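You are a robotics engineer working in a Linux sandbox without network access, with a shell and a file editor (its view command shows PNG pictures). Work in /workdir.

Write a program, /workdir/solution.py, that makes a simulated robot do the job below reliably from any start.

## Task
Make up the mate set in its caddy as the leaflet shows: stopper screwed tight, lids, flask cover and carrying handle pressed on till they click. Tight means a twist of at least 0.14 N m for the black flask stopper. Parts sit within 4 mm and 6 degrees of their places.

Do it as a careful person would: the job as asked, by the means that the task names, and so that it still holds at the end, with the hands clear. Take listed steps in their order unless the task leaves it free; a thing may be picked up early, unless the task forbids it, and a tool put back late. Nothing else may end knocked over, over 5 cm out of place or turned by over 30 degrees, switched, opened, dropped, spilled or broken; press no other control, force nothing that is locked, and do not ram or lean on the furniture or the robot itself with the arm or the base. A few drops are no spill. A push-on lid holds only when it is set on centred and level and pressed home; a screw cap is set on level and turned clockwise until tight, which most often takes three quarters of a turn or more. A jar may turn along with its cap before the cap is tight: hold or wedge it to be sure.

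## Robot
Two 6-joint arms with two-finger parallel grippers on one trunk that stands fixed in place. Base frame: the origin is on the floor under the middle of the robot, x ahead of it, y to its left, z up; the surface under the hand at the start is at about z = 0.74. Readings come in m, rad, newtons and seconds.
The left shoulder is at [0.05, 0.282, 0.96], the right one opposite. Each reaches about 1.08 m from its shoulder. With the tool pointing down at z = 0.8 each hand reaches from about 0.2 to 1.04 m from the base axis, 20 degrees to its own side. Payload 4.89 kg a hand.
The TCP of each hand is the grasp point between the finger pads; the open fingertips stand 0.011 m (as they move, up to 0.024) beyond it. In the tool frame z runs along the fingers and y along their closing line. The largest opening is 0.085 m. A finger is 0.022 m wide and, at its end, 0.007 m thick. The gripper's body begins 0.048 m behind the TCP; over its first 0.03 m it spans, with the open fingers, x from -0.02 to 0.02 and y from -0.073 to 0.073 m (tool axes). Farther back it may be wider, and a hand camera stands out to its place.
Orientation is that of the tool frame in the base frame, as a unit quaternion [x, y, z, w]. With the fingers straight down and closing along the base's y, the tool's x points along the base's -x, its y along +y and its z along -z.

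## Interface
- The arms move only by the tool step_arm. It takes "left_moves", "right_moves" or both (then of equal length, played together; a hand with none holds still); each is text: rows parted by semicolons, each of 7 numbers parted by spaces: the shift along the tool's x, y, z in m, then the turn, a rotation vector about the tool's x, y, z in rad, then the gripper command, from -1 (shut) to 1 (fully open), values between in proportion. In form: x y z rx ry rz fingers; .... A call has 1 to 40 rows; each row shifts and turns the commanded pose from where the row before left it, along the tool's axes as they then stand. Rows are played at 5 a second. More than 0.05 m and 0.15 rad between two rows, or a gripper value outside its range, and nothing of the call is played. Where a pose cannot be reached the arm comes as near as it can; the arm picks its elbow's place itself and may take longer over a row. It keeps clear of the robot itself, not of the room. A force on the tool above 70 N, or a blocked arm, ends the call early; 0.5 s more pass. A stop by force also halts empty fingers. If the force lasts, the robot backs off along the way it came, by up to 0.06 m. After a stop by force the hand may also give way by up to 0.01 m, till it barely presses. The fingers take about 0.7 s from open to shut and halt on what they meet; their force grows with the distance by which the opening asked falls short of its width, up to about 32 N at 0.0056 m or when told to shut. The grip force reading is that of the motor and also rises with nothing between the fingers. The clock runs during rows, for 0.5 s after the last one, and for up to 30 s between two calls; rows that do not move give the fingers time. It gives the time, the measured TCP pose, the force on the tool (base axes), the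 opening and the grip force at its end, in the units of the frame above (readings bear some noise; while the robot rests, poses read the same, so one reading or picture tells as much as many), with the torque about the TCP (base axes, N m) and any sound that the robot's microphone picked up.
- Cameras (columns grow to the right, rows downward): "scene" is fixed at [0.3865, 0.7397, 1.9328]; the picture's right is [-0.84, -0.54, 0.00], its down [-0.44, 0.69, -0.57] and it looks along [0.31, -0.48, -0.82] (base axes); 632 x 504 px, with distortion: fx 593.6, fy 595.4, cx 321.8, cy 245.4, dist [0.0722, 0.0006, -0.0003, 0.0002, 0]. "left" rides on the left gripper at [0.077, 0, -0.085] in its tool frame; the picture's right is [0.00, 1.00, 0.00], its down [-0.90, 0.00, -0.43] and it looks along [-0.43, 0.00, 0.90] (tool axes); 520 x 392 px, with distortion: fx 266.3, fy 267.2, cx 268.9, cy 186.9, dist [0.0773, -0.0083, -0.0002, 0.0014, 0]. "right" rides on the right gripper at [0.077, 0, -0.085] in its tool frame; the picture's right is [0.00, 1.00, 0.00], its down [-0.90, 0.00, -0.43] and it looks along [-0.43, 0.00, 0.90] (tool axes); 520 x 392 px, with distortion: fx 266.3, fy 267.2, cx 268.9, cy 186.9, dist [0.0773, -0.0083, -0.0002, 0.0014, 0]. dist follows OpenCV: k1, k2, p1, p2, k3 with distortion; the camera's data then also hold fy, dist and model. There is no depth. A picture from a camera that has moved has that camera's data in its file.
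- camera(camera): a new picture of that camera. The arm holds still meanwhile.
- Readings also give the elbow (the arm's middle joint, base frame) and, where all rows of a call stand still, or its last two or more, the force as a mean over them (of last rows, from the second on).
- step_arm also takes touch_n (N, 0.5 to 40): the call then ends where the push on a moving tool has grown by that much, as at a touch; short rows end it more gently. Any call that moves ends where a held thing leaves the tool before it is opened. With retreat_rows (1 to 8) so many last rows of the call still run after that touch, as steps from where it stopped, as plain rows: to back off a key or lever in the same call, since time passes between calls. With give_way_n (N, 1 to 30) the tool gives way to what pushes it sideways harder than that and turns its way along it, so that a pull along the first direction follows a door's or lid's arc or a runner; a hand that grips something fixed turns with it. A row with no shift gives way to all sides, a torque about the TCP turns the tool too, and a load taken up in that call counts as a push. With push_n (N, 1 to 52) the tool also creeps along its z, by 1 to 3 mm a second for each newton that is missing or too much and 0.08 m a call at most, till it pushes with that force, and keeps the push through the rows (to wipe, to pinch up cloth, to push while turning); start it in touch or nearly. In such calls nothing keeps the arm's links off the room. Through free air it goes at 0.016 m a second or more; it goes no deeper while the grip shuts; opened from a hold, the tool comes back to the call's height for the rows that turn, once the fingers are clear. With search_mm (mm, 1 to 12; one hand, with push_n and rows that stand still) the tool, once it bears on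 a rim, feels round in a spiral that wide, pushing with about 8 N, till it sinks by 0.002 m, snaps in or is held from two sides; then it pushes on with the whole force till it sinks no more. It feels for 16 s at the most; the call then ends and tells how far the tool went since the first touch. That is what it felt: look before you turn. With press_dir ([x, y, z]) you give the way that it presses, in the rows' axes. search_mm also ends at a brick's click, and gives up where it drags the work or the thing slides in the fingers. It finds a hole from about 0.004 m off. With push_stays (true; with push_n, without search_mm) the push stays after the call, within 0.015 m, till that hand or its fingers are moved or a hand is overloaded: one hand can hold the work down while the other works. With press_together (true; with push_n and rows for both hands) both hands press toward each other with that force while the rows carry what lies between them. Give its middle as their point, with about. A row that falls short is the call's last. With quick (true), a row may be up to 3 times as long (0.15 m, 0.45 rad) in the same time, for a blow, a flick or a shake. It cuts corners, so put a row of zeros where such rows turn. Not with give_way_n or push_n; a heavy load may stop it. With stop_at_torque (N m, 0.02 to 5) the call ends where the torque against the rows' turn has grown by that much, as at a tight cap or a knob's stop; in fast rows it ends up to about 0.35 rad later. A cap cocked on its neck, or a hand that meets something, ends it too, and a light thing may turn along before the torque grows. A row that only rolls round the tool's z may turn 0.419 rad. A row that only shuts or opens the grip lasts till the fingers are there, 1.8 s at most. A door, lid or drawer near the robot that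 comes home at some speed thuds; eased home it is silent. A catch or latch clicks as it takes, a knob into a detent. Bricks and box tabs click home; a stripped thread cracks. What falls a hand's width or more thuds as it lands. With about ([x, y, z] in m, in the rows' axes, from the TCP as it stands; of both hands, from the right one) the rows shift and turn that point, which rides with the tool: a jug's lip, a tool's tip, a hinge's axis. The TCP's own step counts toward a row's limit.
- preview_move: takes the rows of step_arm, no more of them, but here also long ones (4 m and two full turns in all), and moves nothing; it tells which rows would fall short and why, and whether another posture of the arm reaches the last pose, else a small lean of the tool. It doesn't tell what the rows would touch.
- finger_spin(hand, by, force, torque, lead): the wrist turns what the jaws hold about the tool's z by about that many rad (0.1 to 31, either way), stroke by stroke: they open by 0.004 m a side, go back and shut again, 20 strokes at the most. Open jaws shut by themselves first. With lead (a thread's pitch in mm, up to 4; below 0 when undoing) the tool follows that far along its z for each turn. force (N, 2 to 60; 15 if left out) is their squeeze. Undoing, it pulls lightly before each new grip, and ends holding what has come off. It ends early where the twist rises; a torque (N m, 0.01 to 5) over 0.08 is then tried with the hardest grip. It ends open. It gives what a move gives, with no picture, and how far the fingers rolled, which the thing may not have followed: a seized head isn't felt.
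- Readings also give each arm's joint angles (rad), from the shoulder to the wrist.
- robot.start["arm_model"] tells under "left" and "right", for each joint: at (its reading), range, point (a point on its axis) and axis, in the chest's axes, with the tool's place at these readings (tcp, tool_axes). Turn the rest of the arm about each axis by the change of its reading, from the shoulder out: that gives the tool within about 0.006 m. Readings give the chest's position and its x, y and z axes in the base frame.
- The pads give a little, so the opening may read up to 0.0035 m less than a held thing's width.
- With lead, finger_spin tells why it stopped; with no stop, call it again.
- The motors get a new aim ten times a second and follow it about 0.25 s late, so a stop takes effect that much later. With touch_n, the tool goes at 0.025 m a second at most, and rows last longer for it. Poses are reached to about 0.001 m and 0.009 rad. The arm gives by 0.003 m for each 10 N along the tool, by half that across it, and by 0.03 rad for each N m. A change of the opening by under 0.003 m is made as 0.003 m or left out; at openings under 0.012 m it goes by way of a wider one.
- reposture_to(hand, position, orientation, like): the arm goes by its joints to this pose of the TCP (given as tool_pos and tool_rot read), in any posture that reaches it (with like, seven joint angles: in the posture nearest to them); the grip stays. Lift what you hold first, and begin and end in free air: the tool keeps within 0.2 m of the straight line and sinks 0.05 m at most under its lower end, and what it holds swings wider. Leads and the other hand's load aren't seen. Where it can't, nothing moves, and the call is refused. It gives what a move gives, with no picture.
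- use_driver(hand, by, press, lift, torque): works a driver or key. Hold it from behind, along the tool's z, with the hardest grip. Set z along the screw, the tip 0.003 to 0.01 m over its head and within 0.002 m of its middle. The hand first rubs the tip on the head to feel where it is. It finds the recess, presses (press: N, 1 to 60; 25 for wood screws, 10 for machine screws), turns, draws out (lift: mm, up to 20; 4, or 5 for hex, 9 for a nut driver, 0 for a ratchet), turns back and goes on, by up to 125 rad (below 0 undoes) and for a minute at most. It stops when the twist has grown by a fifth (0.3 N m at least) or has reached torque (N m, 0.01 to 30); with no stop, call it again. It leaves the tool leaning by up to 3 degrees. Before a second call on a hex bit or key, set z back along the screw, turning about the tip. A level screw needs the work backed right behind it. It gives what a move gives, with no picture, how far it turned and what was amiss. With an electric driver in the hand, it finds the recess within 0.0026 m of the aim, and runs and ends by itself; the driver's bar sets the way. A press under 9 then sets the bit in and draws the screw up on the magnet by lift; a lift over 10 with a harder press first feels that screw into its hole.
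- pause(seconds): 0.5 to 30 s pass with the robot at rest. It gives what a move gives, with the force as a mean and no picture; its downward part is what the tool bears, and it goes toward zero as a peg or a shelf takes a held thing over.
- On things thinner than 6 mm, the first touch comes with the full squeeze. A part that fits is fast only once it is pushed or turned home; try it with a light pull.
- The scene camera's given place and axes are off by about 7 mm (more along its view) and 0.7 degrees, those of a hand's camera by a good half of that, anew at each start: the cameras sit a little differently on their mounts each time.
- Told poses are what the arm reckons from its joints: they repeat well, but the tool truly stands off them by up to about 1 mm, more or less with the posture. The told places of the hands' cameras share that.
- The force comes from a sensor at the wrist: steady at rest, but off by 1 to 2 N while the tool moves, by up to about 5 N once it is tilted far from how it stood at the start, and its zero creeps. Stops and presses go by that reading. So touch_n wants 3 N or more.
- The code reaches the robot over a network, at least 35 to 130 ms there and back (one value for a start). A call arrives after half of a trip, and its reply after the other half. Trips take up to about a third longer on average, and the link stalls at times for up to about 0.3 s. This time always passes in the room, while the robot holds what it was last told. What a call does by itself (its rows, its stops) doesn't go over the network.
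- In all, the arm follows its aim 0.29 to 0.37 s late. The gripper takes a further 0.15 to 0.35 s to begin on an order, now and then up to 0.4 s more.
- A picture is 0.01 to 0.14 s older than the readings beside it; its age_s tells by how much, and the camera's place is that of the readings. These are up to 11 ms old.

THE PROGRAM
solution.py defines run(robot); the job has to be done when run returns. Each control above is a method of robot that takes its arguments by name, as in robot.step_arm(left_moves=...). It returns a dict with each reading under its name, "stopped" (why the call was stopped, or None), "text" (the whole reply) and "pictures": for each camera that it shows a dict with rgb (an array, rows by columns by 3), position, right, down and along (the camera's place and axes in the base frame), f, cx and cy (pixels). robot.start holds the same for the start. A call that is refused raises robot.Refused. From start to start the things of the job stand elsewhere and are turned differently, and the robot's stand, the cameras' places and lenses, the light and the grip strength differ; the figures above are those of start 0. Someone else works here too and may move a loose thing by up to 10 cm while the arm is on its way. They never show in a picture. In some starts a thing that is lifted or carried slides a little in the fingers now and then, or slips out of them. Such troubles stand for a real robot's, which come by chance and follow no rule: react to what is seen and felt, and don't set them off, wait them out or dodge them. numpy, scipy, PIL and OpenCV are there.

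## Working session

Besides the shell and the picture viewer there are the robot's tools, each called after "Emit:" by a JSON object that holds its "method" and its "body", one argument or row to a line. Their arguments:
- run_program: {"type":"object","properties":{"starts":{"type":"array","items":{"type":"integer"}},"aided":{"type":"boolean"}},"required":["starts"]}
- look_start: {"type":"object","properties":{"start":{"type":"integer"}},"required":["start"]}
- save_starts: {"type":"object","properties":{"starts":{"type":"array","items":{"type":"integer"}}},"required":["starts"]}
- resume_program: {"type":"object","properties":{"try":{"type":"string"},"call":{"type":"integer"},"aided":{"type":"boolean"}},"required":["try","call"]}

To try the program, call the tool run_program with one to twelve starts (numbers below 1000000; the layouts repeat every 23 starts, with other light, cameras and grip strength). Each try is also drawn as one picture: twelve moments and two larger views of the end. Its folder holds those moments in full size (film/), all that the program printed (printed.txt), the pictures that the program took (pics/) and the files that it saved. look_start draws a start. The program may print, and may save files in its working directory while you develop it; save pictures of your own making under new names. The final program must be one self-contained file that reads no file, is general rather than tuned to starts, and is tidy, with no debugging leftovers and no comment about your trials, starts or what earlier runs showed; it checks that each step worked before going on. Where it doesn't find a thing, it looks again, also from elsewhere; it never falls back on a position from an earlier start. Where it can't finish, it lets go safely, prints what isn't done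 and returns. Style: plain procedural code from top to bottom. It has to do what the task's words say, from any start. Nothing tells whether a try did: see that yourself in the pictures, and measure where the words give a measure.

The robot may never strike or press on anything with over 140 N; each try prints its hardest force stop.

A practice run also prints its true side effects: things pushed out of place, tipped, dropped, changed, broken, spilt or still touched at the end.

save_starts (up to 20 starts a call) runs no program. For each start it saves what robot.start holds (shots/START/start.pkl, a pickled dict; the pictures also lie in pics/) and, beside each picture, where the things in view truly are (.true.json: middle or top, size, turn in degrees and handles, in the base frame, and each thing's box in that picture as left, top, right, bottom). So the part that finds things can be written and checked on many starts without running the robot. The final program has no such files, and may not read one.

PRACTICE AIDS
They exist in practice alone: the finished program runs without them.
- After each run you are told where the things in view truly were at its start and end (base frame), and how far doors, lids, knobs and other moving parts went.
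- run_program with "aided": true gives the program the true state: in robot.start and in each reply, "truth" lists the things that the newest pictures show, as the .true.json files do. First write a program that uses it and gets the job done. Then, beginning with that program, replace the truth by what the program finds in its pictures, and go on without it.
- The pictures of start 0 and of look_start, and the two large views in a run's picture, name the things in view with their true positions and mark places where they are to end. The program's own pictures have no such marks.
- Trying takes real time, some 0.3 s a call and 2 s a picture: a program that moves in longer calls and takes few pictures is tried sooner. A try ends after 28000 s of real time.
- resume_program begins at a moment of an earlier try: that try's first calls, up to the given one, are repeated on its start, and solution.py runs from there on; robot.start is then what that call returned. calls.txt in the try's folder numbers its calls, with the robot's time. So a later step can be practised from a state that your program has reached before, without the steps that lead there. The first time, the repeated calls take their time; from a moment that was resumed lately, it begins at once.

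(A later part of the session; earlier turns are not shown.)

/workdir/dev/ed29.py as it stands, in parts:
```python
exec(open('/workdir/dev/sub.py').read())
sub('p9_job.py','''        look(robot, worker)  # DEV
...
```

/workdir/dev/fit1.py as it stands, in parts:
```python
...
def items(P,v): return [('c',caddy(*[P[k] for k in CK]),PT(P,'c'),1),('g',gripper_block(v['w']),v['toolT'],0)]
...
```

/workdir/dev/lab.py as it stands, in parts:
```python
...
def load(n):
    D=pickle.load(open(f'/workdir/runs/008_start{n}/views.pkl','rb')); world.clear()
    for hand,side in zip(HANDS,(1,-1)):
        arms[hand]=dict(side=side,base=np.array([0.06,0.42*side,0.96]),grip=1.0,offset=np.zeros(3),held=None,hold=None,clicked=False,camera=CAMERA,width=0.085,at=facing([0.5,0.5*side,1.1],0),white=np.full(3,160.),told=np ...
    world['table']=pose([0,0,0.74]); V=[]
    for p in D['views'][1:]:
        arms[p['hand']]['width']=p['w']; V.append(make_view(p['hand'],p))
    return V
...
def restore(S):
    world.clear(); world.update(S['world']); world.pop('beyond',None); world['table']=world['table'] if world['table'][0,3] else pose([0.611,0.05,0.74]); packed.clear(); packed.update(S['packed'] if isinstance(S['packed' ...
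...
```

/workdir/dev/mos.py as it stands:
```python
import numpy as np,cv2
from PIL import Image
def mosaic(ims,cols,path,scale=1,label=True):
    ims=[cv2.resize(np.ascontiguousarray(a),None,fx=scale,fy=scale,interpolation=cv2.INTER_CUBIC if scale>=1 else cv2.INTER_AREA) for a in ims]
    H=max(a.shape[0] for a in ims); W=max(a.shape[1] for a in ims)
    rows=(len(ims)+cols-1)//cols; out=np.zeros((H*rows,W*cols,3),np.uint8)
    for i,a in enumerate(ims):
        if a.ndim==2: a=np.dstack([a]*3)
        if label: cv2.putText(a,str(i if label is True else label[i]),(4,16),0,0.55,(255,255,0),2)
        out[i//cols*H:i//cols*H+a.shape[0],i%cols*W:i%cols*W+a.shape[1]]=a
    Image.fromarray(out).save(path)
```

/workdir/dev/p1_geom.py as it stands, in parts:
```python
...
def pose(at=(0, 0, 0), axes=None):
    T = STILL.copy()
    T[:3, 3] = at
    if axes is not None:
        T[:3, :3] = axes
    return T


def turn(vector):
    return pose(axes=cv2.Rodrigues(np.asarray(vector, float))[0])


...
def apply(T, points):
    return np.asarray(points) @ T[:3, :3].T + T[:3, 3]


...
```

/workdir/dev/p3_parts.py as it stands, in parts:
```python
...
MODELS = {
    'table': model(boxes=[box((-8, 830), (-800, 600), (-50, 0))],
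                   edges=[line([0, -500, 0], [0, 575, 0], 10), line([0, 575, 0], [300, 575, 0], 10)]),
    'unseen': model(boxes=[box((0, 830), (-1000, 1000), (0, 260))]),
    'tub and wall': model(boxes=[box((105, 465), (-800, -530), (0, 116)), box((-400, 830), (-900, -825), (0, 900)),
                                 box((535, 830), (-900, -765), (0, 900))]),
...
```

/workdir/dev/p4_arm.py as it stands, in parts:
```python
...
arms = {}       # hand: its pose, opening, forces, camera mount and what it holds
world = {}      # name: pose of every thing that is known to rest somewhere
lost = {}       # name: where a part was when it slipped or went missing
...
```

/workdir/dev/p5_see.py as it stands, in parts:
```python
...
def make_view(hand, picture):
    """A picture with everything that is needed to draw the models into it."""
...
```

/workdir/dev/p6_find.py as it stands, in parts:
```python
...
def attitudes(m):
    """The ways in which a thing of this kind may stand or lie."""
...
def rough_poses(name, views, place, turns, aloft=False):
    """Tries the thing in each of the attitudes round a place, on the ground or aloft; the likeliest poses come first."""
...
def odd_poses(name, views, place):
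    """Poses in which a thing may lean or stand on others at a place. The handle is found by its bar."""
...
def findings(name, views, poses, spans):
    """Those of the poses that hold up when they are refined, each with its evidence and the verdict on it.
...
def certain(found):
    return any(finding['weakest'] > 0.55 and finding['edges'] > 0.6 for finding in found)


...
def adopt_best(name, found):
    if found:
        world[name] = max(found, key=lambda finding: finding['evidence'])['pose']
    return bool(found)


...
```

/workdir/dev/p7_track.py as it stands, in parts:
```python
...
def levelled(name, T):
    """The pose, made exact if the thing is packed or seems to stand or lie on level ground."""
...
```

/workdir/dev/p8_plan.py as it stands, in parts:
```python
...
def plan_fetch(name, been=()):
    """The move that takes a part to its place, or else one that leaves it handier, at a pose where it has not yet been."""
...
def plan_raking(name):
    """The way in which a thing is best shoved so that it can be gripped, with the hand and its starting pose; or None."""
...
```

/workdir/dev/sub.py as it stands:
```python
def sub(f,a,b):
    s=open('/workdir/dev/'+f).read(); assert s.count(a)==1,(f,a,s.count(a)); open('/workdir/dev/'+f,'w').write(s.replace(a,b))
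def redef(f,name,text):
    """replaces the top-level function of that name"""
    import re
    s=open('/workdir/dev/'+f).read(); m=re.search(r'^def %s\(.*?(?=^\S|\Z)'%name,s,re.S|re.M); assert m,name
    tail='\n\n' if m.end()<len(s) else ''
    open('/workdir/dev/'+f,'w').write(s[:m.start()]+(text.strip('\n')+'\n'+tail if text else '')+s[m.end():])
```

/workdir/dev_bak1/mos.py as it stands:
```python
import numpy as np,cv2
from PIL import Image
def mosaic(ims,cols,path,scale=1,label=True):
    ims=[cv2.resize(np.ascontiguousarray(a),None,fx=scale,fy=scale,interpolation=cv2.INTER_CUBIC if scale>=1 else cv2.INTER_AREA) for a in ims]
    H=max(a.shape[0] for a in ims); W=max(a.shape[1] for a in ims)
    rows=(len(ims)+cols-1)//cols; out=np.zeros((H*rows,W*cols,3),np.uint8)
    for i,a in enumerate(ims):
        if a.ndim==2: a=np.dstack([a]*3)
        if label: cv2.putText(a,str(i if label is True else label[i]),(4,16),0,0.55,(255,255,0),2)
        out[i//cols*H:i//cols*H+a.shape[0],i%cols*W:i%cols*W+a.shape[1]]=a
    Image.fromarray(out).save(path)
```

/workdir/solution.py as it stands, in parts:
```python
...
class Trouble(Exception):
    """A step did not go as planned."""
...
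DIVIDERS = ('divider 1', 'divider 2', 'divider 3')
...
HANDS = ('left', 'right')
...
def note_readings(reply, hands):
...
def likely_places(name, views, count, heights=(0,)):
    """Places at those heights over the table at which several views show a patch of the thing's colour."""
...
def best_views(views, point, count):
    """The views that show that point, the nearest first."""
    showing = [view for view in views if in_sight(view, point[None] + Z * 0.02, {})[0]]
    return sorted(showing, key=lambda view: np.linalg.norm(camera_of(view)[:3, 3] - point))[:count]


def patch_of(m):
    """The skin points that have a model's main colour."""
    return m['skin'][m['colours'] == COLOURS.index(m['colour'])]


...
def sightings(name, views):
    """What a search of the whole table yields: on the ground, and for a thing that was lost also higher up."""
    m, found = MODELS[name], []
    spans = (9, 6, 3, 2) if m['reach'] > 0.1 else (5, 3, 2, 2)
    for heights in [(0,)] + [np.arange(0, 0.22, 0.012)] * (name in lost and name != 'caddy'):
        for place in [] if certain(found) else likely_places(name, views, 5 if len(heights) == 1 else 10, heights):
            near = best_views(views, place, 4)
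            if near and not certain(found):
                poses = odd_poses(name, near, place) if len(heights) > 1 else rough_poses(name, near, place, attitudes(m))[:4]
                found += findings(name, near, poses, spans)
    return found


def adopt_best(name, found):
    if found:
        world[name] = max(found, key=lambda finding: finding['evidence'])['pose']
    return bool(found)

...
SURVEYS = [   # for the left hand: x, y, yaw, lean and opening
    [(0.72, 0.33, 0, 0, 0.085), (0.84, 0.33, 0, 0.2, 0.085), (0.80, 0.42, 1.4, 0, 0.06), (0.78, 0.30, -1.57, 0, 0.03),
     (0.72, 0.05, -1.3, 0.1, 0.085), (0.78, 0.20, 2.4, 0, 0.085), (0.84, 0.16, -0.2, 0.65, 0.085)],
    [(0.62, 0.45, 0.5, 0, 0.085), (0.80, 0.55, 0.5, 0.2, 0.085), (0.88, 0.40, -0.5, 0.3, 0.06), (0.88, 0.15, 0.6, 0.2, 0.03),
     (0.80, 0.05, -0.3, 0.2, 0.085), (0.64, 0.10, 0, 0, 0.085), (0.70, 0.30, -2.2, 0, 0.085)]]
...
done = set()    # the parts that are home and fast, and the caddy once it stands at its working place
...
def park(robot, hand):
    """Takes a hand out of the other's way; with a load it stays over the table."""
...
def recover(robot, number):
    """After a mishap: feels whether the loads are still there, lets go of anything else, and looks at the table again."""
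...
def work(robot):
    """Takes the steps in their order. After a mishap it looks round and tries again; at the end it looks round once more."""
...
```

```bash
cd /workdir/dev; export OMP_NUM_THREADS=1 OPENBLAS_NUM_THREADS=1; nproc; cat > x102.py <<'E'
exec(open('/workdir/dev/lab.py').read())
restore(pickle.load(open('/tmp/s293b.pkl','rb')))
np.set_printoptions(precision=3)
d='/workdir/runs/045_start293/pics/'
def vw(n,w=0.085):
    h=n.split('_')[1]; p=json.load(open(d+n+'.json')); p['rgb']=cv2.imread(d+n+'.png')[...,::-1].copy(); arms[h]['width']=w; return make_view(h,p)
V=[vw(n) for n in ('119_left','121_left','125_left','130_right')]
n='divider 1'; m=MODELS[n]; T0=world[n]; lost[n]=np.array([0.745,0.044,0.9])
k=int(sys.argv[1])
if k<2:
    T=T0@pose(m['centre'])@turn(X*np.pi/2*k)@pose(-m['centre'])
    f=findings(n,V,[T],(9,6,3,2,2)); print(k,{a:b for a,b in f[0].items() if a!='pose'}); world[n]=T=levelled(n,f[0]['pose'])
else:
    place=apply(T0,m['centre'])
    f=findings(n,V,rough_poses(n,V,place,attitudes(m))[:18],(9,6,3,2,2)); print('rough',len(f),certain(f))
    f+=findings(n,V,odd_poses(n,V,place),(9,6,3,2,2))
    for x in f: print({a:round(float(b),2) for a,b in x.items() if a!='pose'},apply(x['pose'],m['centre']),x['pose'][:3,2])
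    adopt_best(n,f); world[n]=T=levelled(n,world[n])
print(k,T)
for f in (lambda:plan_fetch(n,[T]),lambda:plan_raking(n)):
    t=time.time(); p=f(); print(k,time.time()-t, p and (p[:2] if not isinstance(p,dict) else (p['hand'],p['merit'],p['width'],p['grip'][:3,3],p['goal'][:3,2:])),flush=True)
E
for k in 1 2; do timeout 100 python x102.py $k > /tmp/o$k.txt 2>&1 & done; wait; cat /tmp/o1.txt /tmp/o2.txt | cut -c1-250; sed -n 64,140p ../runs/045_start293/calls.txt | tr '\n' ';'
```

```text
1
1 {'count': 344, 'edges': np.float64(0.5644688123021405), 'colour': np.float64(0.8193999673406775), 'weakest': np.float64(0.46953695303881127), 'evidence': np.float64(29.54029892497629)}
1 [[ 0.011 -0.858  0.514  0.727]
 [ 0.022  0.514  0.857  0.015]
 [-1.     0.002  0.025  0.789]
 [ 0.     0.     0.     1.   ]]
1 1.7442004680633545 ('left', np.float64(0.002125343752268808), 0.0686, array([0.018, 0.   , 0.066]), array([[-0.   ,  0.751],
       [-0.   ,  0.049],
       [ 1.   ,  0.749]]))
1 16.80102300643921 (array([ 0.5  , -0.866,  0.   ]), 'left')
rough 0 False
{'count': 361.0, 'edges': 0.74, 'colour': 0.83, 'weakest': 0.7, 'evidence': 46.82} [0.746 0.044 0.789] [ 0.857 -0.516  0.004]
{'count': 344.0, 'edges': 0.57, 'colour': 0.82, 'weakest': 0.47, 'evidence': 29.65} [0.744 0.043 0.79 ] [0.514 0.857 0.025]
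{'count': 344.0, 'edges': 0.56, 'colour': 0.82, 'weakest': 0.47, 'evidence': 29.49} [0.744 0.043 0.79 ] [0.514 0.857 0.025]
{'count': 361.0, 'edges': 0.74, 'colour': 0.83, 'weakest': 0.7, 'evidence': 46.75} [0.746 0.044 0.789] [ 0.856 -0.516  0.004]
{'count': 323.0, 'edges': 0.55, 'colour': 0.82, 'weakest': 0.48, 'evidence': 27.21} [0.745 0.047 0.788] [-0.523 -0.851 -0.045]
2 [[ 0.007  0.516  0.857  0.717]
 [ 0.004  0.857 -0.516  0.061]
 [-1.     0.007  0.004  0.789]
 [ 0.     0.     0.     1.   ]]
2 0.3043241500854492 ('left', np.float64(0.0070522432292975355), 0.0686, array([0.017, 0.   , 0.071]), array([[-0.   ,  0.751],
       [-0.   ,  0.049],
       [ 1.   ,  0.749]]))
2 29.53487730026245 (array([ 0.5  , -0.866,  0.   ]), 'left')
64 171.9 s camera;65 174.7 s step_arm;66 174.7 s camera;67 179.5 s step_arm;68 179.6 s camera;69 187.0 s step_arm;70 187.0 s camera;71 191.2 s step_arm;72 191.3 s camera;73 198.9 s step_arm;74 198.9 s camera;75 205.1 s step_arm;76 205.2 s camera;77 209.6 s step_arm;78 213.4 s step_arm;79 213.4 s camera;80 216.2 s step_arm;81 216.3 s camera;82 221.1 s step_arm;83 221.2 s camera;84 228.2 s step_arm;85 228.2 s camera;86 232.4 s step_arm;87 232.5 s camera;88 240.1 s step_arm;89 240.2 s camera;90 246.4 s step_arm;91 246.4 s camera;92 281.4 s step_arm;93 282.5 s step_arm;94 287.7 s step_arm;95 287.8 s camera;96 293.2 s step_arm;97 293.3 s camera;98 302.2 s step_arm;99 303.4 s step_arm;100 303.4 s camera;101 327.8 s step_arm;102 329.0 s step_arm;103 334.2 s step_arm;104 334.3 s camera;105 335.3 s step_arm;106 336.6 s step_arm;107 341.6 s step_arm;108 344.5 s step_arm;109 344.6 s camera;110 347.8 s step_arm;111 347.9 s camera;112 352.2 s step_arm;113 352.3 s camera;114 356.6 s step_arm;115 356.7 s camera;116 361.1 s step_arm;117 361.2 s camera;118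 364.1 s step_arm;119 364.2 s camera;120 369.6 s step_arm;121 369.7 s camera;122 375.0 s step_arm;123 378.0 s step_arm;124 378.1 s camera;125 381.2 s step_arm;126 381.3 s camera;127 385.7 s step_arm;128 385.7 s camera;129 390.1 s step_arm;130 390.2 s camera;131 393.2 s step_arm;132 393.2 s camera;133 398.6 s step_arm;134 398.7 s camera;135 409.6 s step_arm;136 410.7 s step_arm;137 416.0 s step_arm;138 416.1 s camera;139 421.5 s step_arm;140 421.5 s camera;
```

```bash
cd /workdir/dev; export OMP_NUM_THREADS=1 OPENBLAS_NUM_THREADS=1; sed -n 1270,1317p ../solution.py; sed -n 563,600p ../solution.py; python - <<'E'
import glob,json,cv2,numpy as np
fs=sorted(glob.glob('/workdir/runs/045_start293/pics/*.png'))
low=[]
for f in fs:
    if int(f.split('/')[-1][:3])<119: continue
    p=json.load(open(f[:-4]+'.json'))
    if p['position'][2]<0.95: low.append(f); print(f[-13:],np.round(p['position'],3),np.round(p['along'],2))
ims=[]
for f in low[:16]:
    im=cv2.resize(cv2.imread(f),(400,301)); cv2.putText(im,f.split('/')[-1][:-4],(4,16),0,0.5,(0,255,255),1); ims.append(im)
while len(ims)%4: ims.append(np.zeros((301,400,3),np.uint8))
cv2.imwrite('/workdir/v/a.png',np.vstack([np.hstack(ims[i:i+4]) for i in range(0,len(ims),4)]))
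E
awk '{if ($2-p>12) print prev, "->", $0; p=$2; prev=$0}' ../runs/045_start293/calls.txt
```

```text
def move_in_mind(name, T):
    """Notes a new pose of a thing, and with it that of everything that is packed on it."""
    change, world[name] = T @ inverse(world[name]), T
    for part in [part for part in packed if packed[part][0] == name]:
        move_in_mind(part, change @ world[part])


def fitted(name, views, T, play, spans, pivot=None):
    """The verdict on the pose near T that the views show, with that pose."""
    T = fit(views, {name: (T, play)}, spans, pivot=pivot)[name]
    verdict = judge(views, name, T)
    return dict(verdict, pose=T, merit=verdict['edges'] + verdict['weakest'])


def borne_out(verdict):
    """Enough for a thing that is expected at that very place, even in shade."""
    return verdict['count'] > 7 and verdict['edges'] > 0.4 and verdict['edges'] + max(verdict['colour'], verdict['weakest'] - 0.2) > 0.88


def confirm(name, views):
    """Corrects a thing's pose from the views; tells whether it is still there. A far fit must beat a near one clearly."""
    T = levelled(name, world[name])
    near, far = (fitted(name, views, T, play_of(name, T), spans) for spans in (NEAR, FAR))
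    best = far if far['merit'] > near['merit'] + 0.15 else near
    if borne_out(best):
        move_in_mind(name, best['pose'])
    return borne_out(best)


def expect(name, views):
    if not confirm(name, views):
        raise Trouble('the %s is not where it should be' % name)


def confirm_load(hand, views):
    """Makes sure of the held thing, and corrects its pose in the fingers if it has slid or swung there."""
    arm, tool = arms[hand], arms[hand]['at']
    name, cases = arm['held'], OWN_LOOK if views[0]['hand'] == hand else OTHERS_LOOK
    trials = [fitted(name, views, tool @ pose(Z * slide * MM) @ arm['hold'], play, spans, tool) for slide, play, spans, _ in cases]
    k = np.argmax([trial['merit'] - case[3] for trial, case in zip(trials, cases)])
    if not borne_out(trials[k]):
        raise Trouble('the %s does not sit in the fingers as it was taken' % name)
    if cases[k][1] is not FIRM:
        arm['hold'] = inverse(tool) @ trials[k]['pose']
    for view in views:
        view['loads'][name] = tool @ arm['hold']


def travel(robot, hand, goal):
    """Goes to the goal round everything that is known.

    A hand that falls short of it goes back the way it came. One that was held up feels its way from then on.
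    """
    corners = route(hand, arms[hand]['at'], goal)
    if not corners:
        raise Trouble('there is no free way for the %s hand' % hand)
    start, up, down, goal, narrow = corners
    step = 0.035 if arms[hand]['held'] else 0.047
    rise, rests = (0.02, 2) if narrow else (step, 1)
    way = np.concatenate([straight(start, up, rise), [up] * rests, sweep(hand, up, down, step), [down] * rests,
                          straight(down, goal, rise), [goal]])
    arm, guard = arms[hand], {'touch_n': 15} if hand in wary else {}
    stopped = play(robot, hand, steps_along(way), **guard)['stopped']
    if not stopped and 0.01 < np.linalg.norm((goal - arm['at'])[:3, 3]) < 0.03:
        stopped = glide(robot, hand, goal, **guard)
    if stopped:
        wary.add(hand)
        raise Trouble('the %s hand was held up: %s' % (hand, stopped))
    if np.linalg.norm((goal - arm['at'])[:3, 3]) > 0.01:
        back = way[:max(np.abs(way - arm['at']).sum((1, 2)).argmin(), 1)][::-1]
        play(robot, hand, steps_along([*straight(arm['at'], back[0]), *back[1:]]))
        raise Trouble('the %s hand does not reach its goal' % hand)


def glide(robot, hand, goal, step=0.03, **options):
    """Goes straight to the goal; tells why it stopped short, if it did."""
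    return play(robot, hand, steps_along(straight(arms[hand]['at'], goal, step)), **options)['stopped']


def set_fingers(robot, hand, width):
    arms[hand]['grip'] = float(np.clip(2 * width / WIDEST - 1, -1, 1))
    play(robot, hand, [np.zeros(6)] * 2)


# ---------------------------------------------------------------- pictures

130_right.png [ 0.726 -0.116  0.862] [ 0.15  0.94 -0.3 ]
178_right.png [ 0.866 -0.009  0.812] [ 0.02  1.   -0.06]
181_right.png [0.868 0.054 0.78 ] [ 0.02  1.   -0.05]
32 83.3 s camera -> 33 110.5 s step_arm
91 246.4 s camera -> 92 281.4 s step_arm
100 303.4 s camera -> 101 327.8 s step_arm
143 431.6 s camera -> 144 450.0 s step_arm
183 533.7 s camera -> 184 563.6 s step_arm
191 585.1 s camera -> 192 616.4 s step_arm
230 723.9 s camera -> 231 755.2 s step_arm
269 862.5 s camera -> 270 893.8 s step_arm
298 953.4 s camera -> 299 966.6 s step_arm
306 984.1 s camera -> 307 1015.4 s step_arm
343 1103.8 s camera -> 344 1135.1 s step_arm
382 1244.9 s camera -> 383 1279.6 s step_arm
```

View /workdir/v/a.png

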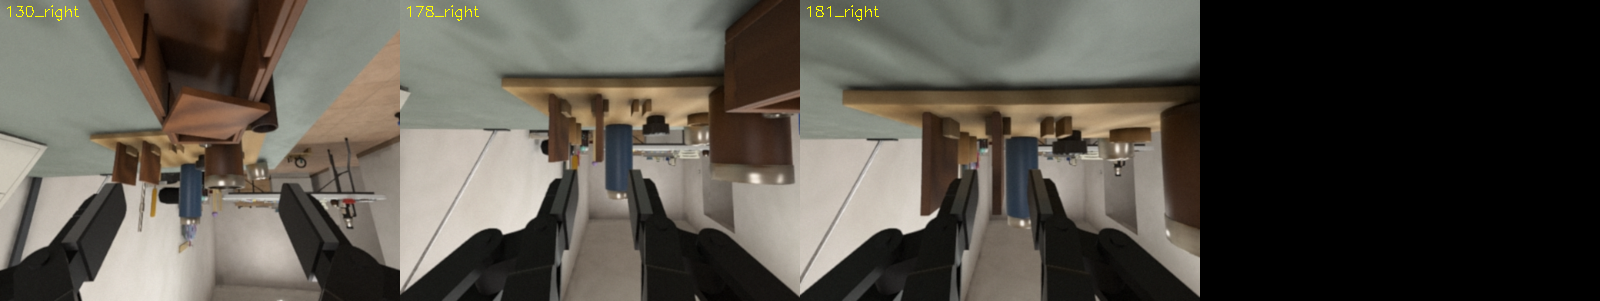

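```bash
cd /workdir/dev; export OMP_NUM_THREADS=1 OPENBLAS_NUM_THREADS=1; sed -n 1318,1339p ../solution.py; sed -n 1112,1128p ../solution.py; sed -n 1223,1240p ../solution.py;  sed -n 940,1027p ../solution.py; cat > x103.py <<'E'
exec(open('/workdir/dev/lab.py').read())
restore(pickle.load(open('/tmp/s293b.pkl','rb')))
np.set_printoptions(precision=3)
d='/workdir/runs/045_start293/pics/'
def vw(n,w=0.085):
    h=n.split('_')[1]; p=json.load(open(d+n+'.json')); p['rgb']=cv2.imread(d+n+'.png')[...,::-1].copy(); arms[h]['width']=w; return make_view(h,p)
n='divider 1'; m=MODELS[n]; world.pop(n); lost[n]=np.array([0.75,0.05,0.85])
fs=[f.split('/')[-1][:-4] for f in sorted(glob.glob(d+'*.png')) if 82<=int(f.split('/')[-1][:3])<=114]
V=[vw(f,s[4]) for f,s in zip(fs,SURVEYS[0]*2)]
def rep(f):
    for x in sorted(f,key=lambda x:-x['evidence'])[:6]: print('  ',{a:round(float(b),2) for a,b in x.items() if a!='pose'},apply(x['pose'],m['centre']),'n',x['pose'][:3,0])
t=time.time(); f=sightings(n,V); print(time.time()-t); rep(f); adopt_best(n,f)
print(likely_places(n,V,10,np.arange(0,0.22,0.012)))
V=[vw(n) for n in ('119_left','121_left','125_left')]
T=world[n]; place=apply(T,patch_of(m).mean(0))
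f=findings(n,V,[T]+rough_poses(n,V,place,attitudes(m))[:18],(9,6,3,2,2)); print('rough'); rep(f)
f=findings(n,V,odd_poses(n,V,place),(9,6,3,2,2)); print('odd'); rep(f)
f=sightings(n,V); print('sight'); rep(f)
E
timeout 150 python x103.py
```

```text
def look_again(robot, number):
    """A new survey after a mishap: what is no longer where it was is looked for."""
    views = survey(robot, number)
    for name in [name for name in FIXTURES[:2] + LOOSE if name in world]:
        near = best_views(views, apply(world[name], MODELS[name]['centre']), 4)
        if name in packed:
            world[name] = levelled(name, world[name])
            verdict, laden = judge(near, name, world[name]), name in [host for host, _ in packed.values()]
            gone = verdict['edges'] < 0.37 if name in SLENDER else verdict['edges'] < 0.25 and verdict['colour'] < 0.4
            if verdict['count'] > 40 and gone and not laden:
                del packed[name], world[name]
                done.discard(name)
        elif near and not confirm(name, near):
            lost.setdefault(name, apply(world[name], MODELS[name]['centre']))
            before = {part: world.pop(part) for part in [name] + (list(packed) if name == 'caddy' else [])}
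            if name in FIXTURES + ('caddy',):
                now = world[name] if search(name, views) else before[name]
                world.update(before)
                move_in_mind(name, now)
    find_missing(views, FIXTURES + LOOSE)




def search(name, views, guesses=()):
    """Looks for a thing in the views, first at the guesses and then everywhere. Notes its pose if it is found."""
    found = []
    for guess in guesses:
        near = best_views(views, apply(guess, MODELS[name]['centre']), 4)
        found += findings(name, near, [guess], (5, 3, 2, 2)) if near else []
    return adopt_best(name, found + sightings(name, views) if not found or name in lost and not certain(found) else found)


# ---------------------------------------------------------------- keeping track of the room

SURVEYS = [   # for the left hand: x, y, yaw, lean and opening
    [(0.72, 0.33, 0, 0, 0.085), (0.84, 0.33, 0, 0.2, 0.085), (0.80, 0.42, 1.4, 0, 0.06), (0.78, 0.30, -1.57, 0, 0.03),
     (0.72, 0.05, -1.3, 0.1, 0.085), (0.78, 0.20, 2.4, 0, 0.085), (0.84, 0.16, -0.2, 0.65, 0.085)],
    [(0.62, 0.45, 0.5, 0, 0.085), (0.80, 0.55, 0.5, 0.2, 0.085), (0.88, 0.40, -0.5, 0.3, 0.06), (0.88, 0.15, 0.6, 0.2, 0.03),
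def usual_poses(name):
    """Where a thing would be in its rack, and in its seat."""
    places = [(RACKS[name][0], (*RACKS[name][1:], 0))] if name in RACKS else []
    places += [STEPS[name][:2]] if name in STEPS and done else []
    return [world[host] @ pose(np.array(at) * MM) for host, at in places if host in world]


def missing():
    return [name for name in FIXTURES + LOOSE if name not in world and name not in [arm['held'] for arm in arms.values()]]


def find_missing(views, names):
    for name in missing():
        if name in names and search(name, views, usual_poses(name)) and name in LOOSE:
            world[name] = levelled(name, world[name])


def find_table(views):
        return lying
    return [np.eye(4), turn(X * np.pi)] + around(5, Y * 0.33) + (around(8, Y * 1.05) if m['reach'] < 0.04 else []) + lying


def likely_places(name, views, count, heights=(0,)):
    """Places at those heights over the table at which several views show a patch of the thing's colour."""
    m, places = MODELS[name], table_grid(0.006)
    if m['kind'] == 'leaflet':
        return [np.array([1.16, y, ground(places[:1])[0] + 0.1]) for y in np.arange(-0.3, 0.45, 0.1)]
    places[:, 2] = ground(places) + min(m['size'], 0.025)
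    places = np.vstack([places + Z * height for height in heights])
    votes, voters = np.zeros((2, len(places)))
    for view in views:
        camera = camera_of(view)
        size = m['size'] * view['focus'][0] / (camera[2, 3] - world['table'][2, 3])
        chart = shades(view)[..., COLOURS.index(m['colour'])] / 255
        inner, outer = (cv2.blur(chart, (int(size * k) | 1,) * 2) for k in (1.4, 4))
        backdrop = cv2.blur(shades(view)[..., :2].sum(2) / 255, (int(size * 4) | 1,) * 2)
        spots = pixels(view, apply(inverse(camera), places))
        seen = in_frame(view, spots) & (value_at(shades(view)[..., 0], spots) > 0)
        votes += seen * value_at((inner - 0.8 * outer) * (0.25 + backdrop), spots)
        voters += seen
    votes /= voters + 1
    for known, T in world.items():
        if known not in (name, 'table') and MODELS[known].get('kind') != 'board':
            which = np.flatnonzero(votes > 0.02)
            votes[which[distance(MODELS[known], apply(inverse(T), places[which])) < 0.01]] = 0
    found = []
    while len(found) < count and votes.max() > 0.02:
        peak = place = places[votes.argmax()]
        for _ in range(4):
            weights = (np.linalg.norm(places - place, axis=1) < 0.8 * min(m['reach'], 0.15)) * (votes > 0.4 * votes.max())
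            place = weights @ places / weights.sum()
        found.append(place)
        for spent in (peak, place):
            votes[np.linalg.norm(places - spent, axis=1) < max(0.04, 0.7 * m['reach'])] = 0
    return found


def best_views(views, point, count):
    """The views that show that point, the nearest first."""
    showing = [view for view in views if in_sight(view, point[None] + Z * 0.02, {})[0]]
    return sorted(showing, key=lambda view: np.linalg.norm(camera_of(view)[:3, 3] - point))[:count]


def patch_of(m):
    """The skin points that have a model's main colour."""
    return m['skin'][m['colours'] == COLOURS.index(m['colour'])]


def rough_poses(name, views, place, turns, aloft=False):
    """Tries the thing in each of the attitudes round a place, on the ground or aloft; the likeliest poses come first."""
    m = MODELS[name]
    patch = patch_of(m)
    anchor = patch.mean(0)
    span = np.clip(0.5 * np.linalg.norm(patch - anchor, axis=1).max(), 0.02, 0.06)
    ticks = np.linspace(-span, span, 2 * int(np.clip(span / 0.0039, 4, 9)) + 1)
    places = place + np.stack(np.meshgrid(ticks, ticks, np.linspace(-0.016, 0.016, 5) if aloft else 0), -1).reshape(-1, 3)
    trials = []
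    for R in turns:
        poses = settle(m, R, anchor, places) if not aloft else np.array([pose(at) for at in places]) @ R @ pose(-anchor)
        if m['kind'] == 'board':
            poses[:, 2, 3] = world['table'][2, 3] + 0.011
        T, scores = poses[len(poses) // 2], np.zeros(len(poses))
        shifts = poses[:, None, :3, 3] - T[:3, 3]
        for view in views:
            points, _, normals = edge_marks(view, m, T, {name: T})
            skip = len(points) // 50 + 1
            spots = pixels(view, apply(inverse(camera_of(view)), points[::skip] + shifts))
            blur = 2 + (span > 0.05) + 2 * (np.linalg.norm(camera_of(view)[:3, 3] - place) < 0.3)
            scores += (ridge_support(view, spots, normals[::skip], int(blur)) - 0.25).sum(1) * skip
            points, colours, square = skin_marks(view, m, T, {name: T})
            skip = len(points) // 40 + 1
            scores += (suits(view, points[::skip] + shifts, colours[::skip]) - 0.5) @ square[::skip] * skip
        trials.append((scores.max(), poses[scores.argmax()]))
    return [T for _, T in sorted(trials, key=lambda trial: -trial[0])]


def odd_poses(name, views, place):
    """Poses in which a thing may lean or stand on others at a place. The handle is found by its bar."""
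    if name == 'handle':
        turns = [R for tilt in (-0.5, -0.25, 0, 0.25, 0.5) for R in around(20, Y * tilt, np.pi)]
        bar = fit(views, {'bar': (rough_poses('bar', views, place, turns, True)[0], FREE)}, (6, 3, 2))['bar']
        poses = [bar @ pose(Z * 0.204) @ turn(X * a) @ pose(-Z * 0.204) for a in circle(120)]
        return sorted(poses, key=lambda T: -judge(views, name, T)['evidence'])[:4]
    count = int(np.clip(MODELS[name]['reach'] / 0.0025, 12, 30))
    turns = [R for tilt in (0.4, 0.8, 1.2, 1.95, 2.35, 2.75) for R in around(count, Y * tilt)]
    return rough_poses(name, views, place, attitudes(MODELS[name]) + turns, True)[:8]
30.172088623046875
   {'count': 261.0, 'edges': 0.48, 'colour': 0.87, 'weakest': 0.38, 'evidence': 23.87} [0.757 0.08  0.79 ] n [ 0.126 -0.078 -0.989]
   {'count': 263.0, 'edges': 0.46, 'colour': 0.87, 'weakest': 0.35, 'evidence': 22.75} [0.757 0.08  0.791] n [ 0.166 -0.07  -0.984]
   {'count': 257.0, 'edges': 0.47, 'colour': 0.87, 'weakest': 0.32, 'evidence': 22.72} [0.759 0.08  0.788] n [-0.012 -0.043 -0.999]
   {'count': 211.0, 'edges': 0.44, 'colour': 0.87, 'weakest': 0.31, 'evidence': 17.96} [0.76  0.088 0.791] n [ 0.082 -0.379 -0.922]
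   {'count': 219.0, 'edges': 0.45, 'colour': 0.66, 'weakest': 0.29, 'evidence': 10.32} [0.884 0.228 0.812] n [ 0.073  0.001 -0.997]
   {'count': 211.0, 'edges': 0.51, 'colour': 0.56, 'weakest': 0.42, 'evidence': 9.17} [0.922 0.228 0.785] n [ 0.996 -0.08   0.025]
[array([0.919, 0.35 , 0.785]), array([0.724, 0.305, 0.772]), array([ 0.958, -0.406,  0.788]), array([0.933, 0.307, 0.772]), array([0.89 , 0.26 , 0.834]), array([0.882, 0.217, 0.836]), array([0.73 , 0.139, 0.934]), array([0.939, 0.229, 0.771]), array([0.76 , 0.053, 0.863]), array([0.777, 0.08 , 0.811])]
rough
   {'count': 259.0, 'edges': 0.47, 'colour': 0.78, 'weakest': 0.26, 'evidence': 20.9} [0.758 0.08  0.79 ] n [ 0.131 -0.044 -0.99 ]
odd
   {'count': 246.0, 'edges': 0.47, 'colour': 0.79, 'weakest': 0.38, 'evidence': 21.52} [0.758 0.08  0.79 ] n [-0.006 -0.177 -0.984]
   {'count': 261.0, 'edges': 0.47, 'colour': 0.78, 'weakest': 0.27, 'evidence': 21.09} [0.758 0.08  0.79 ] n [ 0.131 -0.047 -0.99 ]
   {'count': 241.0, 'edges': 0.42, 'colour': 0.79, 'weakest': 0.24, 'evidence': 17.07} [0.755 0.081 0.791] n [-0.082 -0.004 -0.997]
sight
   {'count': 93.0, 'edges': 0.51, 'colour': 0.74, 'weakest': 0.51, 'evidence': 18.04} [0.869 0.188 0.807] n [ 1.    -0.022  0.013]
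   {'count': 91.0, 'edges': 0.5, 'colour': 0.74, 'weakest': 0.49, 'evidence': 16.62} [0.869 0.188 0.808] n [ 1.    -0.028  0.011]
   {'count': 70.0, 'edges': 0.54, 'colour': 0.47, 'weakest': 0.53, 'evidence': 13.76} [0.92  0.348 0.787] n [ 0.999 -0.023  0.036]
   {'count': 92.0, 'edges': 0.45, 'colour': 0.64, 'weakest': 0.3, 'evidence': 11.61} [0.902 0.183 0.827] n [-0.868  0.312 -0.386]
   {'count': 20.0, 'edges': 0.73, 'colour': 0.5, 'weakest': 0.52, 'evidence': 8.3} [0.939 0.36  0.788] n [ 0.966 -0.253 -0.055]
   {'count': 19.0, 'edges': 0.72, 'colour': 0.5, 'weakest': 0.5, 'evidence': 7.76} [0.94  0.361 0.789] n [ 0.967 -0.251 -0.041]
```

```bash
cd /workdir/dev; export OMP_NUM_THREADS=1 OPENBLAS_NUM_THREADS=1; F=$(grep -l "^def sightings" p*.py); echo $F; cat > ed30.py <<E
exec(open('/workdir/dev/sub.py').read())
sub('$F','''    """What a search of the whole table yields: on the ground, and for a thing that was lost also higher up."""
''','''    """What a search of the whole table yields: on the ground, and for a thing that was lost also higher up.

    A lost divider has the caddy's colour, so it is also tried all along the caddy, where only a clear fit counts.
    """
''')
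sub('$F','''                found += findings(name, near, poses, spans)
    return found
''','''                found += findings(name, near, poses, spans)
    if name in lost and name in DIVIDERS and 'caddy' in world:
        for place in apply(world['caddy'], np.outer(np.linspace(-0.12, 0.12, 7), X) + Z * 0.041):
            near = best_views(views, place, 4)
            if near and not certain(found):
                found += [one for one in findings(name, near, odd_poses(name, near, place), spans) if certain([one])]
    return found
''')
E
python ed30.py; sed -i 's/^print(likely_places.*//; /^f=findings/d; s/^V=\[vw(n) for n in (.119_left.,.121_left.,.125_left.)\]/V=[vw(n) for n in ("119_left","121_left","125_left")]/' x103.py; timeout 150 python x103.py; cat build.py; grep -n "^def dev_state" -A8 devtail.py; grep -n "^def restore" -A8 devtail.py; sed -n 1249,1268p ../solution.py; sed -n 483,512p ../solution.py
```

```text
p6_find.py
32.57671761512756
   {'count': 227.0, 'edges': 0.78, 'colour': 0.78, 'weakest': 0.78, 'evidence': 35.16} [0.745 0.044 0.788] n [ 0.011 -0.002 -1.   ]
   {'count': 227.0, 'edges': 0.78, 'colour': 0.78, 'weakest': 0.78, 'evidence': 35.09} [0.745 0.044 0.788] n [ 0.009 -0.003 -1.   ]
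   {'count': 228.0, 'edges': 0.78, 'colour': 0.78, 'weakest': 0.77, 'evidence': 35.07} [0.745 0.044 0.788] n [ 0.01  -0.002 -1.   ]
   {'count': 227.0, 'edges': 0.77, 'colour': 0.78, 'weakest': 0.77, 'evidence': 34.87} [0.745 0.044 0.788] n [ 0.007 -0.002 -1.   ]
   {'count': 261.0, 'edges': 0.48, 'colour': 0.87, 'weakest': 0.38, 'evidence': 23.87} [0.757 0.08  0.79 ] n [ 0.126 -0.078 -0.989]
   {'count': 263.0, 'edges': 0.46, 'colour': 0.87, 'weakest': 0.35, 'evidence': 22.75} [0.757 0.08  0.791] n [ 0.166 -0.07  -0.984]
sight
   {'count': 253.0, 'edges': 0.78, 'colour': 0.85, 'weakest': 0.73, 'evidence': 49.79} [0.745 0.045 0.79 ] n [ 0.014 -0.01  -1.   ]
   {'count': 93.0, 'edges': 0.51, 'colour': 0.74, 'weakest': 0.51, 'evidence': 18.04} [0.869 0.188 0.807] n [ 1.    -0.022  0.013]
   {'count': 91.0, 'edges': 0.5, 'colour': 0.74, 'weakest': 0.49, 'evidence': 16.62} [0.869 0.188 0.808] n [ 1.    -0.028  0.011]
   {'count': 70.0, 'edges': 0.54, 'colour': 0.47, 'weakest': 0.53, 'evidence': 13.76} [0.92  0.348 0.787] n [ 0.999 -0.023  0.036]
   {'count': 92.0, 'edges': 0.45, 'colour': 0.64, 'weakest': 0.3, 'evidence': 11.61} [0.902 0.183 0.827] n [-0.868  0.312 -0.386]
   {'count': 20.0, 'edges': 0.73, 'colour': 0.5, 'weakest': 0.52, 'evidence': 8.3} [0.939 0.36  0.788] n [ 0.966 -0.253 -0.055]
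# build.py dev [resume_state [entry_file]] | final
import sys,glob,re
src=''.join(open(f).read() for f in sorted(glob.glob('/workdir/dev/p[0-9]*_*.py')))
if sys.argv[1]=='final':
    src=''.join(l for l in src.splitlines(True) if not l.rstrip().endswith('# DEV'))
else:
    src+=open('/workdir/dev/devtail.py').read()+'\nRESUME = %r\nENTRY = finish\n'%(sys.argv[2] if len(sys.argv)>2 else None)
    if len(sys.argv)>3: src+=open(sys.argv[3]).read()
compile(src,'solution.py','exec')
open('/workdir/solution.py','w').write(src); print(len(src.splitlines()),'lines')
22:def dev_state():
23-    return dict(world=dict(world), packed=dict(packed), arms={h: {k: v for k, v in a.items() if k != 'view'} for h, a in arms.items()},
24-                extra={k: copy.deepcopy(globals()[k]) for k in globals().get('DEV_EXTRA', ())}, calls=DEV['calls'])
25-
26-
27-def dev_checkpoint(label):
28-    log('==== %s call %d t %.0f' % (label, DEV['calls'], DEV['t']))
29-    if DEV['file']:
30-        pickle.dump(dev_state(), open('state_%d.pkl' % DEV['calls'], 'wb'))
def learn_room(robot):
    """The first survey: finds the cameras' mounts and everything on the table."""
    world['table'] = world['unseen'] = pose([0.6, 0, 0.74])
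    for hand in HANDS:
        glide(robot, hand, raised(hand, arms[hand]['at'], 1.09))
    views = []
    for number in range(2):
        views += survey(robot, number)
        for hand in HANDS if number == 0 else ():
            find_mount(hand, [view for view in views if view['hand'] == hand][1:4])
        unseen = world.pop('unseen')
        for names in (FIXTURES[:2] + ('caddy',), FIXTURES + LOOSE):
            find_missing(views, names)
            calibrate(views)
        find_table(views)
        if not missing():
            return
        world['unseen'] = unseen
    del world['unseen']

def note_readings(reply, hands):
    for hand in hands:
        arm = arms[hand]
        arm['told'] = pose(reply[hand + '_tool_pos'], Rotation.from_quat(reply[hand + '_tool_rot']).as_matrix())
        arm['at'] = pose(arm['offset']) @ arm['told']
        arm['width'] = min(reply[hand + '_gripper_width'], WIDEST)
        arm['force'], arm['twist'] = np.array(reply[hand + '_force']), reply[hand + '_moment'][2]
        arm['clicked'] = arm['clicked'] or any(sound in str(reply.get('heard')) for sound in ('snap', 'click'))
    return reply


def play(robot, hand, steps, **options):
    """Plays steps (shift and turn in the tool's axes) with the fingers as they were last told.

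    Where the arm followed, its pose is reckoned from the steps, so that the noise of the readings does not add up.
    """
    arm = arms[hand]
    for first in range(0, len(steps), 40):
        rows, aim = steps[first:first + 40], functools.reduce(np.matmul, map(nudge, steps[first:first + 40]), arm['at'])
        text = '; '.join(' '.join('%.6f' % v for v in [*row, arm['grip']]) for row in rows)
        reply = note_readings(robot.step_arm(**{hand + '_moves': text}, **options), [hand])
        if arm['held'] and (arm['width'] < 0.003 or 'left the tool' in str(reply['stopped'])):
            raise Trouble('the %s slipped out of the fingers' % arm['held'])
        if reply['stopped'] or 'out of reach' in reply['text']:
            break
        if 'push_n' not in options and (np.abs(difference(aim, arm['at'])) < [0.002] * 3 + [0.02] * 3).all():
            arm['at'] = aim
    return reply
```

```bash
cd /workdir/dev; export OMP_NUM_THREADS=1 OPENBLAS_NUM_THREADS=1; python build.py final; cp ../solution.py ../backup/final_4.py; cp p6_find.py ed30.py ../backup/; diff ../backup/final_3.py ../backup/final_4.py; cp /tmp/s293b.pkl /workdir/dev/s293b.pkl; cat >> ../solution.py <<'E'


def run(robot):
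    import pickle
    S = pickle.load(open('/workdir/dev/s293b.pkl', 'rb'))
    world.update(S['world'])
    arms.update(S['arms'])
    note_readings(robot.start, HANDS)
    del world['divider 1']
    done.add('caddy')
    lost['divider 1'] = np.array([0.75, 0.05, 0.85])
    global undone, take
    plain = take

    def take(robot, plan):
        print('take', plan['name'], plan['hand'], plan['width'], plan['grip'][:3, 3], 'direct' in plan, world[plan['name']][:3, 3], flush=True)
        plain(robot, plan)

    def undone():
        if 'divider 1' in done:
            raise Trouble('test over')
        return ['divider 1']
    recover(robot, 0)
    print({k: v[:3, 3].round(3) for k, v in world.items() if 'divider' in k})
    try:
        work(robot)
    except Trouble as t:
        print(t)
    park(robot, 'left'); park(robot, 'right')
E
```

```text
2165 lines
1096c1096,1099
<     """What a search of the whole table yields: on the ground, and for a thing that was lost also higher up."""
---
>     """What a search of the whole table yields: on the ground, and for a thing that was lost also higher up.
> 
>     A lost divider has the caddy's colour, so it is also tried all along the caddy, where only a clear fit counts.
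>     """
1104a1108,1112
>     if name in lost and name in DIVIDERS and 'caddy' in world:
>         for place in apply(world['caddy'], np.outer(np.linspace(-0.12, 0.12, 7), X) + Z * 0.041):
>             near = best_views(views, place, 4)
>             if near and not certain(found):
>                 found += [one for one in findings(name, near, odd_poses(name, near, place), spans) if certain([one])]
```

Emit:
{"method": "resume_program", "body": {
  "try": "045_start293",
  "call": 61
}}

```text
start 293: the program ran to its end; ended at 851 s after 237 calls; force stops 0; side effects: none; picture: runs/046_start293/film.png
truly, at the start (base frame, m): mate caddy middle [0.795, 0.007, 0.768], turned 9.0 degrees; caddy divider middle [0.83, 0.226, 0.784], turned 0.0 degrees; caddy divider middle [0.875, 0.226, 0.784], turned 0.0 degrees; caddy divider middle [0.92, 0.226, 0.784], turned 0.0 degrees; slim blue flask middle [0.846, 0.409, 0.822], turned -168.0 degrees; small wooden mate middle [0.745, 0.185, 0.791], turned -77.0 degrees; steel mate straw middle [0.93, 0.321, 0.826], turned -90.0 degrees; straw brush middle [0.93, 0.381, 0.813], turned -90.0 degrees; green yerba tin middle [0.891, -0.208, 0.789], turned -122.0 degrees; white pourer middle [1.01, -0.198, 0.758], turned 75.0 degrees; red sugar tin middle [1.021, -0.33, 0.783], turned -17.0 degrees; white pourer middle [0.825, -0.34, 0.764], turned -90.0 degrees; black flask stopper middle [0.794, 0.313, 0.765], turned 5.0 degrees; steel flask cover middle [0.675, 0.443, 0.766], turned -18.0 degrees; green tin lid middle [0.703, -0.233, 0.769], turned -84.0 degrees; red tin lid middle [0.657, -0.338, 0.766], turned -101.0 degrees
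truly, at the end (base frame, m): mate caddy middle [0.735, -0.005, 0.768], turned -101.0 degrees; caddy divider middle [0.759, 0.06, 0.781], turned 79.0 degrees; caddy divider middle [0.875, 0.226, 0.784], turned 0.0 degrees; caddy divider middle [0.92, 0.226, 0.784], turned 0.0 degrees; slim blue flask middle [0.846, 0.409, 0.822], turned -168.0 degrees; small wooden mate middle [0.745, 0.185, 0.791], turned -77.0 degrees; steel mate straw middle [0.93, 0.321, 0.826], turned -90.0 degrees; straw brush middle [0.93, 0.381, 0.813], turned -90.0 degrees; green yerba tin middle [0.891, -0.208, 0.789], turned -122.0 degrees; white pourer middle [1.01, -0.198, 0.758], turned 75.0 degrees; red sugar tin middle [1.021, -0.33, 0.783], turned -17.0 degrees; white pourer middle [0.825, -0.34, 0.764], turned -90.0 degrees; black flask stopper middle [0.794, 0.313, 0.765], turned 5.0 degrees; steel flask cover middle [0.675, 0.443, 0.766], turned -18.0 degrees; green tin lid middle [0.703, -0.233, 0.769], turned -84.0 degrees; red tin lid middle [0.657, -0.338, 0.766], turned -101.0 degrees
{'divider 2': array([0.875, 0.228, 0.753]), 'divider 3': array([0.919, 0.228, 0.752]), 'divider 1': array([0.717, 0.061, 0.788])}
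take divider 1 left 0.0686 [0.01660164 0.         0.07075488] True [0.71719209 0.06174158 0.78960824]
take divider 1 left 0.0686 [0.01830188 0.         0.06615974] True [0.78915097 0.0254501  0.79049339]
take divider 1 left 0.0686 [0.01859478 0.         0.0274512 ] False [0.72618531 0.05503693 0.75271743]
take divider 1 right 0.0686 [-1.57768339e-18  0.00000000e+00  6.98827626e-02] True [ 0.74817271 -0.33657101  0.75151883]
take divider 1 right 0.0686 [-1.57768339e-18  0.00000000e+00  6.98827626e-02] True [ 0.77684838 -0.25557075  0.75070382]
test over
```

```bash
cd /workdir/dev; python build.py final; cmp ../solution.py ../backup/final_4.py && python /tmp/unused.py; python - <<'E'
import glob,json,cv2,numpy as np
fs=sorted(glob.glob('/workdir/runs/046_start293/pics/*.png'))
low=[]
for f in fs:
    if 'scene' in f: continue
    p=json.load(open(f[:-4]+'.json'))
    if p['position'][2]<1.0: low.append(f)
print(len(low))
ims=[]
for f in low[:30]:
    im=cv2.resize(cv2.imread(f),(320,241),interpolation=cv2.INTER_AREA); cv2.putText(im,f.split('/')[-1][:-4],(4,16),0,0.5,(0,255,255),1); ims.append(im)
while len(ims)%5: ims.append(np.zeros((241,320,3),np.uint8))
cv2.imwrite('/workdir/v/a.png',np.vstack([np.hstack(ims[i:i+5]) for i in range(0,len(ims),5)]))
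E
```

```text
2165 lines
unused function run
undefined []
max line 143
29
```

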